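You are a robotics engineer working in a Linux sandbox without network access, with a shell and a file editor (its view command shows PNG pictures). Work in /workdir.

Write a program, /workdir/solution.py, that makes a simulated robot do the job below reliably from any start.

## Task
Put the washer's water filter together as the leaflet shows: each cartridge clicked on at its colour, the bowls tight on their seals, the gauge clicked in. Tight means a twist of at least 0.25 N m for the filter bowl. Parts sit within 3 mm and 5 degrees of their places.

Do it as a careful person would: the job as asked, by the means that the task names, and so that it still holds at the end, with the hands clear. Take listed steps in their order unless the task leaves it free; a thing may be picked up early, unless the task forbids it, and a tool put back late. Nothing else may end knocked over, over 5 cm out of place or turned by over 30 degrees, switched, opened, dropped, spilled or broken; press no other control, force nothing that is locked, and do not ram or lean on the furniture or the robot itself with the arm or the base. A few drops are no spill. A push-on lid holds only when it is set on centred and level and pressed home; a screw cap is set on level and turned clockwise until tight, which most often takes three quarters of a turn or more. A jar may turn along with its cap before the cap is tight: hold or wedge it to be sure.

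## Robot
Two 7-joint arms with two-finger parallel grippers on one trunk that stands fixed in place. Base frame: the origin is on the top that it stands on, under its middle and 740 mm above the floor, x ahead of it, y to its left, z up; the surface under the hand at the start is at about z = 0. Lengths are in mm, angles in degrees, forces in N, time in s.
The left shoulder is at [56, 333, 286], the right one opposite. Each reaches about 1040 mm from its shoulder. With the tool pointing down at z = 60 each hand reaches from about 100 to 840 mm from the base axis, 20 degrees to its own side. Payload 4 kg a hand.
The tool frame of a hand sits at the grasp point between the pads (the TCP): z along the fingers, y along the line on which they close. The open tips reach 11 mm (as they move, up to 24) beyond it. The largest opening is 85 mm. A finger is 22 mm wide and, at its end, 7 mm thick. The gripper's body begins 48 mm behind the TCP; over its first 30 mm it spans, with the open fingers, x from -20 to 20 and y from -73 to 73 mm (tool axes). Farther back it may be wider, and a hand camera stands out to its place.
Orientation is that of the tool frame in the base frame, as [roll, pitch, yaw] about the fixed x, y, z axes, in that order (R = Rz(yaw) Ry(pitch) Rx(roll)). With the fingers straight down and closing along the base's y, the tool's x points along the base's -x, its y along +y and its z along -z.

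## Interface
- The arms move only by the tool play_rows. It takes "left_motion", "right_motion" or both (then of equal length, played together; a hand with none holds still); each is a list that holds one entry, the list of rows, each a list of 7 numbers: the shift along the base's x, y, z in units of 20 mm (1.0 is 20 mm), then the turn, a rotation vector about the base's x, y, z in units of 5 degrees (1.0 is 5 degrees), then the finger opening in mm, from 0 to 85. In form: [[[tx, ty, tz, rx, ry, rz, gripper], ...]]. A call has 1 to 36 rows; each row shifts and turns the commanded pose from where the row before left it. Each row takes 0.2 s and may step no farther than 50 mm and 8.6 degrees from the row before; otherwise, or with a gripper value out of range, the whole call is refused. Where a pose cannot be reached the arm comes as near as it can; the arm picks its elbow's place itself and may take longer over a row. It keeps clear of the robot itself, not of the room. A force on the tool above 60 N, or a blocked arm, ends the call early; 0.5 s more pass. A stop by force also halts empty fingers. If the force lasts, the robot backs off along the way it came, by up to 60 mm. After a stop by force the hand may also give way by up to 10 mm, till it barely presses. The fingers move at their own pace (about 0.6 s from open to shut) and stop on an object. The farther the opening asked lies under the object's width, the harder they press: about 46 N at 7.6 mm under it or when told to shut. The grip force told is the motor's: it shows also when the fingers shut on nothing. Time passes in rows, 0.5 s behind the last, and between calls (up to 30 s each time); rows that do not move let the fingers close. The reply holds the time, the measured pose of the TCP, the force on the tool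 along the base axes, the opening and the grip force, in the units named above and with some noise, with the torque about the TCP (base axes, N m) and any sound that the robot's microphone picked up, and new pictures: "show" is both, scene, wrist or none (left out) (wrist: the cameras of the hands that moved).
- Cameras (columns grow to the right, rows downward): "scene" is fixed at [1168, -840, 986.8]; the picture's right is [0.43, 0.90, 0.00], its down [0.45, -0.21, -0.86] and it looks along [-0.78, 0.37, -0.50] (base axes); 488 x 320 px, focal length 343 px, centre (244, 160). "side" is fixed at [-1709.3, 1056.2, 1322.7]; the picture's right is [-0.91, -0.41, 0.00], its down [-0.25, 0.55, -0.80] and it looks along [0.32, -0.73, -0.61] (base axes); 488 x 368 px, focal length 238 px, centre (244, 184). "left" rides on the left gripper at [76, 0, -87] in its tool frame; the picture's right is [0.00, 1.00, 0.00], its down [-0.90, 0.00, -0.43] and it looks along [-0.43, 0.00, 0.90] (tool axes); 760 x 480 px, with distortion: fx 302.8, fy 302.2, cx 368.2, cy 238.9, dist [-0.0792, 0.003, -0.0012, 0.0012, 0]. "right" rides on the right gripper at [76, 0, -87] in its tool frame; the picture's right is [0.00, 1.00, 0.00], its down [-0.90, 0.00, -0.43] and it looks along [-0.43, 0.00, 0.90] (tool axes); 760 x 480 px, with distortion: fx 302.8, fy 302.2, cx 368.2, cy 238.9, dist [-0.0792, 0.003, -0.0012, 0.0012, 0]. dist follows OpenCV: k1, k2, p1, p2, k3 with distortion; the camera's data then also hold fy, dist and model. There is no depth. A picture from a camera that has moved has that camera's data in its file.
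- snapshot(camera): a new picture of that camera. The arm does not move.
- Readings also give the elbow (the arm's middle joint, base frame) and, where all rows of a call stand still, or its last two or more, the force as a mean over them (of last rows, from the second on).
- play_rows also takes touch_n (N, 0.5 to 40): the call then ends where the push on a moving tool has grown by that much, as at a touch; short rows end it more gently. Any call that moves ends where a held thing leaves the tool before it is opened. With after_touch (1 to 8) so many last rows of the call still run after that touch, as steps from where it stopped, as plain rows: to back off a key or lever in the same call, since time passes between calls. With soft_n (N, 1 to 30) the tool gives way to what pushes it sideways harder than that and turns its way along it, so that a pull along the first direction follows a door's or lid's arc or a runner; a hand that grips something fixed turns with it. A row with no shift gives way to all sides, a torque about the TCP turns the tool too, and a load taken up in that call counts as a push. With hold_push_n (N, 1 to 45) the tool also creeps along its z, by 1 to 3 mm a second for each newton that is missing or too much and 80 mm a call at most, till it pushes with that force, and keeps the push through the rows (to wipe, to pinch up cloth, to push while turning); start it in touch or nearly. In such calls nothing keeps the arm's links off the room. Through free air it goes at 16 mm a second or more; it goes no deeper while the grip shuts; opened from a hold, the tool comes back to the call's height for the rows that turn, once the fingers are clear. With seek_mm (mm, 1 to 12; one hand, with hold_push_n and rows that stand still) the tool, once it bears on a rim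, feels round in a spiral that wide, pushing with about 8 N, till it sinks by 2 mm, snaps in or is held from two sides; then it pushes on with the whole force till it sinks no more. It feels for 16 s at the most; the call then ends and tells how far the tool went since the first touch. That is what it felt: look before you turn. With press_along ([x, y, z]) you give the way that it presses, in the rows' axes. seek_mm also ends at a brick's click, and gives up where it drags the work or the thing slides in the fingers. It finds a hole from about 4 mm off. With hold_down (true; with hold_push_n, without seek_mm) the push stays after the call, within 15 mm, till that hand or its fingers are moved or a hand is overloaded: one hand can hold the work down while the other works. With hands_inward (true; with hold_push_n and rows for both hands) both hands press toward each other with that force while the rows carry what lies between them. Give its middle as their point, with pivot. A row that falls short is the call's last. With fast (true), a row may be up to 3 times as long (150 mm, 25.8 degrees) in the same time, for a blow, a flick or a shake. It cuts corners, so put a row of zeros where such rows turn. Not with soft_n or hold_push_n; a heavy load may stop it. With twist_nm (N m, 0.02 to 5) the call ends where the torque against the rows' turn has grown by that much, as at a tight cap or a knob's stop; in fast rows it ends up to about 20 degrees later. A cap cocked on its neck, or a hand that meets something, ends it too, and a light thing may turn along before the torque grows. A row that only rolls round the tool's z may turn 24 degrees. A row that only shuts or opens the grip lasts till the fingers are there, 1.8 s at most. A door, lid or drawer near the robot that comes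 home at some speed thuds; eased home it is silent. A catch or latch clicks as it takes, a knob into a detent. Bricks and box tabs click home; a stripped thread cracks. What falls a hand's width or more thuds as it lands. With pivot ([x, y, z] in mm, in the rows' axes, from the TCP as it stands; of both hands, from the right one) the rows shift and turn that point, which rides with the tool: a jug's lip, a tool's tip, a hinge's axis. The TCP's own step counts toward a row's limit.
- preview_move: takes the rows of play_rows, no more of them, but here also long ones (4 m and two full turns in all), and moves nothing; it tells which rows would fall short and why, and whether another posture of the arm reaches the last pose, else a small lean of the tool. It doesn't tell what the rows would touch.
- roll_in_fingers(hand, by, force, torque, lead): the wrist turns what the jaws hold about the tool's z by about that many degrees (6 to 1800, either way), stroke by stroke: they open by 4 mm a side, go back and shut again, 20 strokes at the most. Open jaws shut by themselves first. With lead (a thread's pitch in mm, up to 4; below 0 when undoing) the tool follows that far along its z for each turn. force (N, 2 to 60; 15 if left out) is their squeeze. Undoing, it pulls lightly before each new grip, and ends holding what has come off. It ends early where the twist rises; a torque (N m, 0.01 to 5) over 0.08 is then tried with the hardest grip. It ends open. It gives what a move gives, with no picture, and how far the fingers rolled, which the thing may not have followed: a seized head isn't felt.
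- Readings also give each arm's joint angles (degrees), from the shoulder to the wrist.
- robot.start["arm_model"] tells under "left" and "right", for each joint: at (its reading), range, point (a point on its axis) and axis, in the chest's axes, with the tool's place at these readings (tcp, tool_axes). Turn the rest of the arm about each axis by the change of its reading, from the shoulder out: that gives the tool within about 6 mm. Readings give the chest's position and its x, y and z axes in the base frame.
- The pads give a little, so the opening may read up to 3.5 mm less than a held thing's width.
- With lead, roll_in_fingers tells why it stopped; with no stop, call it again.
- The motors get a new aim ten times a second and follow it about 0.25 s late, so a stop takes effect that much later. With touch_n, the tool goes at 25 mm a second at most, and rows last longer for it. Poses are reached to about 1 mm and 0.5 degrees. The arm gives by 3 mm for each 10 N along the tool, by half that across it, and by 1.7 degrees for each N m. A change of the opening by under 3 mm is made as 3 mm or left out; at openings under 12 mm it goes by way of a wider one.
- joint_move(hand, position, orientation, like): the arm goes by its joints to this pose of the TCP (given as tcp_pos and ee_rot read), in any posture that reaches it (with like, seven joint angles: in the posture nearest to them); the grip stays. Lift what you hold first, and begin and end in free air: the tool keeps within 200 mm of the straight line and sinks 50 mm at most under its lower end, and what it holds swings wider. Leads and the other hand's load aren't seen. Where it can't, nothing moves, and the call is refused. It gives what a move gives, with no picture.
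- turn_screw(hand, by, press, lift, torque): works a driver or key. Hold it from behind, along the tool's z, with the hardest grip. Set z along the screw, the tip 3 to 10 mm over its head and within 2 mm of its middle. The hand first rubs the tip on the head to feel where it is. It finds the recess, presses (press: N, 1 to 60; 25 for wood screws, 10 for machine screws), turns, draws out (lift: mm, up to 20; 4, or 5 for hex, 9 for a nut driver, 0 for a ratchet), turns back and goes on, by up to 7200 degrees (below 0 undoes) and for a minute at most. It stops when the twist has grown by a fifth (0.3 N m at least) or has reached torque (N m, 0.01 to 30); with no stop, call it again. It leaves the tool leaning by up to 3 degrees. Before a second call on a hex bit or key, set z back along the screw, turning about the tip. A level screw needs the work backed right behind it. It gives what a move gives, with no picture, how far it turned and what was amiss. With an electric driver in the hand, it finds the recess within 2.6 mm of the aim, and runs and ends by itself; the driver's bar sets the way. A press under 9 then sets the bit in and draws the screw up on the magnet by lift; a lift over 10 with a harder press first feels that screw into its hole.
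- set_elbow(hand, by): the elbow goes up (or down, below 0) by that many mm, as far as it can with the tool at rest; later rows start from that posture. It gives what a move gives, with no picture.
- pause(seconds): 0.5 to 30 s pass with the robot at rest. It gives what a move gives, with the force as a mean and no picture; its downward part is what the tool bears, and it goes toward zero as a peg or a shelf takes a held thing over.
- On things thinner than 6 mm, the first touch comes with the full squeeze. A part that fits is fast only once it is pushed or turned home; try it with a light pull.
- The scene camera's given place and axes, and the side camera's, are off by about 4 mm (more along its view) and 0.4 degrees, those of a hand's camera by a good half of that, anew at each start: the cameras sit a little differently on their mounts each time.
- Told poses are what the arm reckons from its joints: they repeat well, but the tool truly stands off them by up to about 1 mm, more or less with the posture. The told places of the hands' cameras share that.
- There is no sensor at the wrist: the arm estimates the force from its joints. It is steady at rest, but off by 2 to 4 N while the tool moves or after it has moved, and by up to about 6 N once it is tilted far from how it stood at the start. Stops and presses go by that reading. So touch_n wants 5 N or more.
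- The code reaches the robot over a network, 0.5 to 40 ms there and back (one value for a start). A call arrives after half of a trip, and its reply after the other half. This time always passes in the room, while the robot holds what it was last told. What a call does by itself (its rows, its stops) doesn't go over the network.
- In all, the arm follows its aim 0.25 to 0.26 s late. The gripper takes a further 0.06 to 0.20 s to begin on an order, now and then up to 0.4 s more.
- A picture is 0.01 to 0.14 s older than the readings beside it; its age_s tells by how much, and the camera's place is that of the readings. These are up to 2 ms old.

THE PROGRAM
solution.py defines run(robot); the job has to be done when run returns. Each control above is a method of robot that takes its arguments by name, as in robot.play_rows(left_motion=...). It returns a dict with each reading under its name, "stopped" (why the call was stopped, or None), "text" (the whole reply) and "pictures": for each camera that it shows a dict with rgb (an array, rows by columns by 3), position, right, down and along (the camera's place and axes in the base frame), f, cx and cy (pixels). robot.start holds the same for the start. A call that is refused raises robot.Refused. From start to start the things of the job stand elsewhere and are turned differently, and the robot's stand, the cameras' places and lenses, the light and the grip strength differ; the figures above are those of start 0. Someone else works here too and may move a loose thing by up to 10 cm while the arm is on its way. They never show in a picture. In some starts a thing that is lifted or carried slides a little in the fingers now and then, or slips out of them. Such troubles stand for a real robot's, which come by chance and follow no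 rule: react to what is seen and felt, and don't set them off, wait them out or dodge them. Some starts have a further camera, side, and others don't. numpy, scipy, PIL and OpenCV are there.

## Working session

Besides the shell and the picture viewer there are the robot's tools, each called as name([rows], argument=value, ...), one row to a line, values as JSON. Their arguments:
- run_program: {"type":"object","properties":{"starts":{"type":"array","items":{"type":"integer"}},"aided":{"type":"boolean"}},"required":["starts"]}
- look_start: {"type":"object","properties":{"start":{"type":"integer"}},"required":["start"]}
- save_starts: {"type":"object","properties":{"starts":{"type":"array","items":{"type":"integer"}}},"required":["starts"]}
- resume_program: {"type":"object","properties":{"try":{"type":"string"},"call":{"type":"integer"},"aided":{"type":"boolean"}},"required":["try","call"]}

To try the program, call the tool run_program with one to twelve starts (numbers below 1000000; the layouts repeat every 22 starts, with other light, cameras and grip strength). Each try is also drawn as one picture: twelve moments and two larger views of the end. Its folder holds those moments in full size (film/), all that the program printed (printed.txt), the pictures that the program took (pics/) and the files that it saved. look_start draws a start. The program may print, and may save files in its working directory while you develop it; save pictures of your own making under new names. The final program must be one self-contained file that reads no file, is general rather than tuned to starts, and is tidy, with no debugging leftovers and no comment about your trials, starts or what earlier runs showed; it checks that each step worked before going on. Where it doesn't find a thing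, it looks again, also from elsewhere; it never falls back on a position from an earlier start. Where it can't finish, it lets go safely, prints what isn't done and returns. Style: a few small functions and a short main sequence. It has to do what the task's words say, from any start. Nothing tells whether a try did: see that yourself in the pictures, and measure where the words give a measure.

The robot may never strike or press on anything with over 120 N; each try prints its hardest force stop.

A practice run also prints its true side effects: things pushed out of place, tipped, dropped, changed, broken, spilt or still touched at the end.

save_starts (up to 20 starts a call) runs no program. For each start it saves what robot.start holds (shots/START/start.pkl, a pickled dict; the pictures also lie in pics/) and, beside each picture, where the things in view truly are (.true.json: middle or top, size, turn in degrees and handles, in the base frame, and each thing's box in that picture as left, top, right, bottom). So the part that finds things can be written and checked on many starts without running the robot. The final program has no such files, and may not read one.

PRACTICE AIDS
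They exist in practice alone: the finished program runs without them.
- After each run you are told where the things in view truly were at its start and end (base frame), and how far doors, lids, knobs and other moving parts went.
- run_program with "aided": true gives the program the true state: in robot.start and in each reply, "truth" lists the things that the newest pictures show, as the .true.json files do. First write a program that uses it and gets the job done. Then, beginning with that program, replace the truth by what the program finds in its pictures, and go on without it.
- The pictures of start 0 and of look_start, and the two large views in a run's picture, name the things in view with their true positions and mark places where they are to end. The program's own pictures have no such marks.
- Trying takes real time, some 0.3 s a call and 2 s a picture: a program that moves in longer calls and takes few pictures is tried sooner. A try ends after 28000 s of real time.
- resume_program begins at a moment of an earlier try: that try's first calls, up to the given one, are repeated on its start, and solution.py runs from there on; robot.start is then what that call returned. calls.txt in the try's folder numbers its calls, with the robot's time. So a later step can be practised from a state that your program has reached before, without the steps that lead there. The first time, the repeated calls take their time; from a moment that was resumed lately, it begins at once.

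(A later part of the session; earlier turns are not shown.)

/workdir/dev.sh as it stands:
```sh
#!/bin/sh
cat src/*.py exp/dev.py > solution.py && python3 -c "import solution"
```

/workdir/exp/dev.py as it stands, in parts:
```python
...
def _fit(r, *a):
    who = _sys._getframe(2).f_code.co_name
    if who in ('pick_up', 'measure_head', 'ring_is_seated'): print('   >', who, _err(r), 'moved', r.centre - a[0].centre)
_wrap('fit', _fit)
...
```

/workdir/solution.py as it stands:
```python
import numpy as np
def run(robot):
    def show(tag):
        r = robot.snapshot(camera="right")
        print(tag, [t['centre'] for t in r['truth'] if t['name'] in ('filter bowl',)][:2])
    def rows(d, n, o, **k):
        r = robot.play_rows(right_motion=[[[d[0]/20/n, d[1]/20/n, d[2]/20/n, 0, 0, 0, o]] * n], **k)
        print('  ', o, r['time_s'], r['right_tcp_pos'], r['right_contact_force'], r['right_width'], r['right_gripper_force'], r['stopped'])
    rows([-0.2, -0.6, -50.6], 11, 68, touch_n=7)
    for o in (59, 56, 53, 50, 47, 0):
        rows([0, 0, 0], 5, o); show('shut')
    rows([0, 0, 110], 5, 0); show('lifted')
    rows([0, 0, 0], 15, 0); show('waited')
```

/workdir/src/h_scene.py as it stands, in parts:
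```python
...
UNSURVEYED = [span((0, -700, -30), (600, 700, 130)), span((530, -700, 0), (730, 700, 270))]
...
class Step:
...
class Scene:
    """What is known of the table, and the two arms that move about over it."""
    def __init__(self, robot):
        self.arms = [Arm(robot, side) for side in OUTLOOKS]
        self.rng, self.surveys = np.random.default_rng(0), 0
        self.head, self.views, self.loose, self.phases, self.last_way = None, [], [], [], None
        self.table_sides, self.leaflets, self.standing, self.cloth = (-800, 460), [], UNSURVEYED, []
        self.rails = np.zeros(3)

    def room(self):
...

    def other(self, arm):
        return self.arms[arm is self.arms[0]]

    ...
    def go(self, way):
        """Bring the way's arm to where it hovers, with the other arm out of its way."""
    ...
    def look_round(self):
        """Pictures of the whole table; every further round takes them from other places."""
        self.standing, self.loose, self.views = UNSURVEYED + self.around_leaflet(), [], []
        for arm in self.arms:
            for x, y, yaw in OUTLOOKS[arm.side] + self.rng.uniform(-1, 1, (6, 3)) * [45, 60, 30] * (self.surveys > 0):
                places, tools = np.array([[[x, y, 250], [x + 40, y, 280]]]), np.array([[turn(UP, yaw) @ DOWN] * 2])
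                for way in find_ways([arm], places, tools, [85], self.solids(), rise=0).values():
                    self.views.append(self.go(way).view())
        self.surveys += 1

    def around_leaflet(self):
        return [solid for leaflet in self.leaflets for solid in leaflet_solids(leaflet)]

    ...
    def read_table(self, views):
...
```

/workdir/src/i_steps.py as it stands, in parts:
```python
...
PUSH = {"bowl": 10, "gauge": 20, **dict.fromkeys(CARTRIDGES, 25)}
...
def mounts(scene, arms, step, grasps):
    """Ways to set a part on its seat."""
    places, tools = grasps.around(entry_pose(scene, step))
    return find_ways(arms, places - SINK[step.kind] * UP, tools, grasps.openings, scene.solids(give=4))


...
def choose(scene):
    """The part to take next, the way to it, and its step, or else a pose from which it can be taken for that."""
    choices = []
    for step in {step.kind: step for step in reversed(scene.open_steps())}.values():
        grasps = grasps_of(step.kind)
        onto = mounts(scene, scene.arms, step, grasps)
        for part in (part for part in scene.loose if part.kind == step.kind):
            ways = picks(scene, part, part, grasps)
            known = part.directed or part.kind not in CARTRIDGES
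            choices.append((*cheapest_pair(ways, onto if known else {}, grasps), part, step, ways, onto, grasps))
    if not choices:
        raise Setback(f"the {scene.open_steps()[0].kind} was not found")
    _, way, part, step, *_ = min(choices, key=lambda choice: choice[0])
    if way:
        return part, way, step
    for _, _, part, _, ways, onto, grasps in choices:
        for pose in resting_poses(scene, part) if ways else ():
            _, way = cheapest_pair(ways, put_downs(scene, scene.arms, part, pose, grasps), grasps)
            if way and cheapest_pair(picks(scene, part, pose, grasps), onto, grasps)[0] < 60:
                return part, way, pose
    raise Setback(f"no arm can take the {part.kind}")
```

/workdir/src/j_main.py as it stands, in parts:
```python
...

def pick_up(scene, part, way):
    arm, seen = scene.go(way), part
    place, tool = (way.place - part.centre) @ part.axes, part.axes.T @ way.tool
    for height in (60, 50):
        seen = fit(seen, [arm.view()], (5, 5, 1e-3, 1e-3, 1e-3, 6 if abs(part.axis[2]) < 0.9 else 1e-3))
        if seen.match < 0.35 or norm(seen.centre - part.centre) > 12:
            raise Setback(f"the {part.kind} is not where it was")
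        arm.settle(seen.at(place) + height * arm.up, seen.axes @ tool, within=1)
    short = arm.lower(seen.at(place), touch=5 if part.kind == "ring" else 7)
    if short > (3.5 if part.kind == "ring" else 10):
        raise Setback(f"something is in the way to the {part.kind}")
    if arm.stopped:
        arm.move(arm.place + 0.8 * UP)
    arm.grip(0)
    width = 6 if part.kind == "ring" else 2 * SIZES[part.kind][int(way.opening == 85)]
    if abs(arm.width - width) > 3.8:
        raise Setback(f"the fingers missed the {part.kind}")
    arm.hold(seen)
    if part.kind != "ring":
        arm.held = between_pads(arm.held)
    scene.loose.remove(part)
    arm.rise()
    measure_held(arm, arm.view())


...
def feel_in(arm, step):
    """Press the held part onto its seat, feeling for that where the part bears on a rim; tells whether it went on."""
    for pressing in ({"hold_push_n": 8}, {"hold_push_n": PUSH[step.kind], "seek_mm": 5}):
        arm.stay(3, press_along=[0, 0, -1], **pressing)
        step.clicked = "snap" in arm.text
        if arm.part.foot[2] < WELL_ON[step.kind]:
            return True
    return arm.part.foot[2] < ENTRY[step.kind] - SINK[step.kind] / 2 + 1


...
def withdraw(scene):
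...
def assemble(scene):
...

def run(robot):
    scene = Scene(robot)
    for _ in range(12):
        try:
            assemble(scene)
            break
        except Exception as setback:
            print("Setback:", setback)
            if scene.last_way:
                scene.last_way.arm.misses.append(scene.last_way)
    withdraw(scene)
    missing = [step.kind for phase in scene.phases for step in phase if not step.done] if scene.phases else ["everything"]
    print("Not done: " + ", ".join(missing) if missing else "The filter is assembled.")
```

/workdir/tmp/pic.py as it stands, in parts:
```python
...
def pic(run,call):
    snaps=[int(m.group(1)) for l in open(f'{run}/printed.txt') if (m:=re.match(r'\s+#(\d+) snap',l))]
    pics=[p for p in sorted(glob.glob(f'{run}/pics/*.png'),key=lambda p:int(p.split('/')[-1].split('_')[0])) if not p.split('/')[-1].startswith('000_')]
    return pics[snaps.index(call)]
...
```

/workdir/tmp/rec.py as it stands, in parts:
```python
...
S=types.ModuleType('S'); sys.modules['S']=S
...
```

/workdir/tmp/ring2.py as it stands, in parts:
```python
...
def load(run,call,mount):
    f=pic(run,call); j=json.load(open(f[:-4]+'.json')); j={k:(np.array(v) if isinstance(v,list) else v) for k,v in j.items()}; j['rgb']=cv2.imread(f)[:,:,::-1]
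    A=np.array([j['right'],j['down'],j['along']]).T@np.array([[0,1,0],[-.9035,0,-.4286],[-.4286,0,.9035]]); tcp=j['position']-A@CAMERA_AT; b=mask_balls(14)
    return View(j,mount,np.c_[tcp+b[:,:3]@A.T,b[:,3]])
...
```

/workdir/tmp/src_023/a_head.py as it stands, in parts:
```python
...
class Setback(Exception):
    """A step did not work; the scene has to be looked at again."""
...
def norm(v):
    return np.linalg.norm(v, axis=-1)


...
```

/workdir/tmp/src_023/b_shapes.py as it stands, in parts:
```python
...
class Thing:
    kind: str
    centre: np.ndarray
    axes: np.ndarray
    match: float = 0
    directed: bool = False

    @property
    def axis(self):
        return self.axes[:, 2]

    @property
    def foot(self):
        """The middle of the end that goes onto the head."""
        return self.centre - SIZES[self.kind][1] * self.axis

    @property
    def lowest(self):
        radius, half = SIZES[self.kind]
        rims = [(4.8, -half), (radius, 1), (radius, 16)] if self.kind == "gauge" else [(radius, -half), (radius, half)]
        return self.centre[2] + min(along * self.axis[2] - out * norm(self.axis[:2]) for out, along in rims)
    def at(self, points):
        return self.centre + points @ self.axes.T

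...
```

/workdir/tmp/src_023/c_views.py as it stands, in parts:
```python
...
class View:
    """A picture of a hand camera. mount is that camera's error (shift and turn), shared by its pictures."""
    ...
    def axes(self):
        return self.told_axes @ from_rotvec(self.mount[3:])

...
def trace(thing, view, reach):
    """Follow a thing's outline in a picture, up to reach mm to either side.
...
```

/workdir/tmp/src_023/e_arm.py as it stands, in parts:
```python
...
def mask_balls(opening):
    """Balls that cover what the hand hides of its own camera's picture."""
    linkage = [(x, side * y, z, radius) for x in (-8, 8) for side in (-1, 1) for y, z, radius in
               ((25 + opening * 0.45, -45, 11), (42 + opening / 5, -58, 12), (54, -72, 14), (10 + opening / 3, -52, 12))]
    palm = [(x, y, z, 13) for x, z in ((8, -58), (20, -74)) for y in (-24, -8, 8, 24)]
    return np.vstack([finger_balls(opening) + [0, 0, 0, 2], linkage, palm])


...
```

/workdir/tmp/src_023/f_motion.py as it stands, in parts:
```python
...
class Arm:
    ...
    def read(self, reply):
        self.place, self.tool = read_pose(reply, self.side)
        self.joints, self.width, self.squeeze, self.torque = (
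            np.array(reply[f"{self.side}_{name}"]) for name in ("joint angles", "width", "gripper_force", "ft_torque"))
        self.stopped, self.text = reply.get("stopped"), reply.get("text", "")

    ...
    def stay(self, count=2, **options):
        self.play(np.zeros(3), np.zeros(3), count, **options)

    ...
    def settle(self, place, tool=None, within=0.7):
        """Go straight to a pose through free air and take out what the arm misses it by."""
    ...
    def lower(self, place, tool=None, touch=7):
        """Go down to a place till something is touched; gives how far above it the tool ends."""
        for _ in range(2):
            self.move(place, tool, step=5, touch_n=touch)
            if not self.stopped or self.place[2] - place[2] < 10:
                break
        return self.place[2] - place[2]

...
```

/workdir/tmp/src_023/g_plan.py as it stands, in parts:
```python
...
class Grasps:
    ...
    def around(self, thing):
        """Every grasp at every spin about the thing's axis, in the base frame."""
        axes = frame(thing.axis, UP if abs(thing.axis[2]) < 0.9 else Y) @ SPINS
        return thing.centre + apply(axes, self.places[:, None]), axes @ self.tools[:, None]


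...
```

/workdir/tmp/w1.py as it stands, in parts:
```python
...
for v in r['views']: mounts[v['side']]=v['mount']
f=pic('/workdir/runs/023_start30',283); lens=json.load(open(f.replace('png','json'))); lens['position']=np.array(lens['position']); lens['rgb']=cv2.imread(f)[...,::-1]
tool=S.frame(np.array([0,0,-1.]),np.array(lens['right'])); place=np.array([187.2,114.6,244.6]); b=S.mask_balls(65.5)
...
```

```bash
cd /workdir && python3 - <<'E'
p='src/j_main.py'; s=open(p).read()
old=s[s.index('def pick_up(scene, part, way):'):s.index('    short = arm.lower(seen.at(place)')]
new='''def find_again(part, view, within):
    seen = fit(part, [view], (5, 5, 1e-3, 1e-3, 1e-3, 6 if part.lies else 1e-3))
    if seen.match < 0.35 or norm(seen.centre - part.centre) > within:
        raise Setback(f"the {part.kind} is not where it was")
    return seen


def check_surroundings(scene, place, view):
    """Parts start to roll when another one on their board is touched."""
    for part in scene.loose if scene.stirred else ():
        if norm(part.centre - place) < 200 and len(trace(part, view, 2)[0]) > 24:
            find_again(part, view, 4)
    scene.stirred = False


def pick_up(scene, part, way):
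    arm, seen = scene.go(way), part
    place, tool = (way.place - part.centre) @ part.axes, part.axes.T @ way.tool
    for height in (60, 50):
        view = arm.view()
        check_surroundings(scene, way.place, view)
        seen = find_again(seen, view, 10)
        arm.settle(seen.at(place) + height * arm.up, seen.axes @ tool, within=1)
    scene.stirred = True
'''
s=s.replace(old,new)
s=s.replace('''    for pressing in ({"hold_push_n": 8}, {"hold_push_n": PUSH[step.kind], "seek_mm": 5}):
        arm.stay(3, press_along=[0, 0, -1], **pressing)''','''    for count, pressing in ((10, {"hold_push_n": 8}), (3, {"hold_push_n": PUSH[step.kind], "seek_mm": 5})):
        arm.stay(count, press_along=[0, 0, -1], **pressing)''')
old=s[s.index('def run(robot):'):]
new='''def run(robot):
    scene, setbacks = Scene(robot), []
    while setbacks.count(scene.undone()) < 8:
        try:
            assemble(scene)
            break
        except Exception as setback:
            print("Setback:", setback)
            setbacks.append(scene.undone())
            if scene.last_way:
                scene.last_way.arm.misses.append(scene.last_way)
    withdraw(scene)
    print("Not done: " + ", ".join(scene.undone()) if scene.undone() else "The filter is assembled.")
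'''
s=s.replace(old,new)
open(p,'w').write(s)
p='src/h_scene.py'; s=open(p).read()
s=s.replace('''        self.rails = np.zeros(3)
''','''        self.rails, self.stirred = np.zeros(3), False
''')
s=s.replace('''    def other(self, arm):''','''    def undone(self):
        return [step.kind for phase in self.phases for step in phase if not step.done] if self.phases else ["everything"]

    def other(self, arm):''')
s=s.replace('''        self.standing, self.loose, self.views = UNSURVEYED + self.around_leaflet(), [], []''','''        self.standing, self.loose, self.views, self.stirred = UNSURVEYED + self.around_leaflet(), [], [], False''')
open(p,'w').write(s)
p='src/b_shapes.py'; s=open(p).read()
s=s.replace('''    @property
    def foot(self):''','''    @property
    def lies(self):
        return abs(self.axis[2]) < 0.9

    @property
    def foot(self):''')
open(p,'w').write(s)
p='src/g_plan.py'; s=open(p).read()
s=s.replace("UP if abs(thing.axis[2]) < 0.9 else Y","UP if thing.lies else Y")
open(p,'w').write(s)
p='src/i_steps.py'; s=open(p).read()
s=s.replace('''key=lambda choice: choice[0])''','''key=lambda choice: choice[0] - 8 * choice[2].lies)''')
s=s.replace('''    """The part to take next, the way to it, and its step, or else a pose from which it can be taken for that."""''','''    """The part to take next, the way to it, and its step, or else a pose from which it can be taken for that.

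    Lying parts are preferred, since they may roll while others are taken.
    """''')
open(p,'w').write(s)
p='exp/dev.py'; s=open(p).read()
s=s.replace("if who in ('pick_up', 'measure_head', 'ring_is_seated')","if who in ('find_again', 'measure_head')")
open(p,'w').write(s)
E
cat > tmp/w2.py <<'E'
from rec import *
import json,re,os
from pic import pic
CAM=np.array([[0,1,0],[-.9,0,-.43],[-.43,0,.9]]).T; u,_,v=np.linalg.svd(CAM); CAM=u@v
class R: pass
def hover(run,call,side,mount,w):
    f=pic(run,call); lens=json.load(open(f.replace('.png','.json'))); lens['position']=np.array(lens['position']); lens['rgb']=cv2.imread(f)[...,::-1]
    tool=np.array([lens['right'],lens['down'],lens['along']]).T@CAM.T; place=lens['position']-tool@S.CAMERA_AT; b=S.mask_balls(w)
    return S.View(lens,mount,np.c_[place+b[:,:3]@tool.T,b[:,3]])
start=pickle.load(open('/workdir/shots/0/start.pkl','rb'))
for f in sys.argv[1:]:
    run=os.path.dirname(f); r=pickle.load(open(f,'rb')); rb=R(); rb.start=start; sc=S.Scene(rb); ms={}
    views=[view(p,ms.setdefault(p['side'],p['mount'])) for p in r['views']]
    sc.phases=[[S.Step(**s) for s in p] for p in r['phases']]; sc.head=S.Thing(**r['head']); sc.table_sides=(-640,570); sc.surveys=5
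    sc.read_table(views); mounts=dict(zip(('left','right'),ms.values())); n=0; pick=None; print('##',f[8:])
    for l in open(run+'/printed.txt'):
        if m:=re.match(r'\s+#(\d+)',l): n=int(m[1])
        if n<r['n']: continue
        if l.startswith('Setback'): break
        if m:=re.match(r'== pick_up t(\d+) (\w+) (\w+) cost\d+ open(\d+).*place\[(.*)\]',l): pick=m
        if pick and 'snap' in l:
            v=hover(run,n,pick[3],mounts[pick[3]],float(pick[4])); place=np.array(pick[5].split(),float); out=[]
            for part in sc.loose:
                k=len(S.trace(part,v,2)[0])
                if S.norm(part.centre-place)<200:
                    seen=S.fit(part,[v],(5,5,1e-3,1e-3,1e-3,6 if part.lies else 1e-3)); d=S.norm(seen.centre-part.centre)
                    out.append(f"{part.kind[:4]} n{k} m{seen.match:.2f} d{d:.1f}"+'!!'*bool(k>24 and (seen.match<.35 or d>4)))
            print(n,pick[2],'|',*out,sep='  ')
            sc.loose.remove(min([p for p in sc.loose if p.kind==pick[2]] or sc.loose,key=lambda p:S.norm(p.centre-place))) if sc.loose else 0; pick=None
E
cd tmp && ls ../runs/024*/rec_*survey.pkl | head -12; timeout 550 python3 w2.py ../runs/024_start28/rec_*survey.pkl $(ls ../runs/024_start47/rec_*survey.pkl | head -1) $(ls ../runs/024_start31/rec_*survey.pkl | tail -1) $(ls ../runs/024_start32/rec_*survey.pkl | tail -2) 2>&1 | cut -c1-200 | head -60
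```

```text
../runs/024_start28/rec_0088_survey.pkl
../runs/024_start31/rec_0225_survey.pkl
../runs/024_start31/rec_0274_survey.pkl
../runs/024_start32/rec_0173_survey.pkl
../runs/024_start32/rec_0230_survey.pkl
../runs/024_start32/rec_0286_survey.pkl
../runs/024_start32/rec_0578_survey.pkl
../runs/024_start47/rec_0104_survey.pkl
../runs/024_start47/rec_0515_survey.pkl
../runs/024_start47/rec_0553_survey.pkl
../runs/024_start47/rec_0602_survey.pkl
../runs/024_start47/rec_0639_survey.pkl
## 024_start28/rec_0088_survey.pkl
93  ring  |  ring n64 m1.00 d0.3  ring n64 m1.00 d0.3  ring n0 m0.00 d0.0  sedi n54 m0.98 d0.7  carb n39 m1.00 d0.7  resi n56 m0.96 d0.9
128  ring  |  ring n64 m1.00 d0.8  carb n33 m1.00 d0.7  resi n56 m0.98 d0.8
155  ring  |  ring n64 m1.00 d0.7  sedi n0 m0.00 d0.0  resi n8 m0.25 d0.3
182  carbon  |  sedi n27 m0.97 d1.0  carb n54 m1.00 d0.3  resi n56 m0.80 d0.7
218  resin  |  sedi n56 m0.82 d1.2  resi n56 m1.00 d0.7
253  sediment  |  sedi n56 m1.00 d0.5
288  bowl  |  bowl n77 m0.88 d0.3  bowl n72 m0.99 d0.6  bowl n22 m0.84 d0.8  gaug n45 m0.81 d2.0
379  bowl  |  bowl n77 m0.94 d1.3  gaug n60 m0.71 d1.7
477  bowl  |  bowl n77 m0.83 d1.5  gaug n26 m0.81 d1.5
564  gauge  |  gaug n60 m0.84 d1.4
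## 024_start47/rec_0104_survey.pkl
114  ring  |  ring n64 m1.00 d0.6  ring n17 m0.75 d1.0  sedi n0 m0.00 d0.0  resi n56 m1.00 d1.1
136  ring  |  ring n64 m0.98 d0.6  ring n64 m1.00 d0.7  sedi n0 m0.00 d0.0  carb n28 m1.00 d0.5  resi n31 m1.00 d0.1
161  ring  |  ring n64 m1.00 d0.6  sedi n0 m0.00 d0.0  carb n23 m1.00 d0.6
188  sediment  |  sedi n56 m0.89 d1.0  carb n56 m1.00 d0.7  resi n56 m1.00 d1.2
219  resin  |  carb n0 m0.00 d0.0  resi n54 m1.00 d0.6
255  carbon  |  carb n56 m1.00 d1.1
289  bowl  |  bowl n71 m0.94 d0.2  bowl n80 m0.79 d0.7  bowl n79 m0.91 d0.4  gaug n60 m0.87 d0.6
400  bowl  |  bowl n78 m0.14 d6.6!!  bowl n81 m0.61 d0.2  gaug n52 m0.59 d0.8
472  bowl  |  bowl n75 m0.09 d5.1!!  gaug n7 m0.32 d0.5
## 024_start31/rec_0274_survey.pkl
284  sediment  |  sedi n56 m1.00 d0.9
320  carbon  |  carb n56 m1.00 d0.4
357  bowl  |  bowl n0 m0.00 d0.0  bowl n22 m0.70 d2.3  bowl n79 m0.86 d1.9  gaug n13 m0.42 d1.8
432  bowl  |  bowl n0 m0.00 d0.0  bowl n77 m0.73 d7.0!!
516  bowl  |  bowl n77 m0.76 d7.9!!  gaug n60 m0.71 d0.6
592  gauge  |  gaug n60 m0.88 d0.7
## 024_start32/rec_0286_survey.pkl
291  resin  |  sedi n56 m1.00 d0.8  resi n56 m1.00 d0.2
325  carbon  |  carb n56 m0.89 d0.5  bowl n7 m0.25 d2.1  gaug n60 m0.79 d0.8
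367  sediment  |  sedi n56 m0.99 d1.6
387  sediment  |
426  bowl  |  bowl n53 m0.88 d0.7  bowl n82 m0.66 d0.7
515  bowl  |  bowl n79 m0.81 d0.8  bowl n60 m0.77 d1.1
## 024_start32/rec_0578_survey.pkl
584  bowl  |  bowl n79 m0.81 d0.7  bowl n66 m0.81 d1.3
666  bowl  |  bowl n77 m0.88 d1.6
760  gauge  |  gaug n60 m0.82 d0.6
```

```bash
cd /workdir && ./dev.sh && cp -r src tmp/src_027 && python3 -m pyflakes solution.py 2>&1 | head -5
```

```text
python3.13: No module named pyflakes
```

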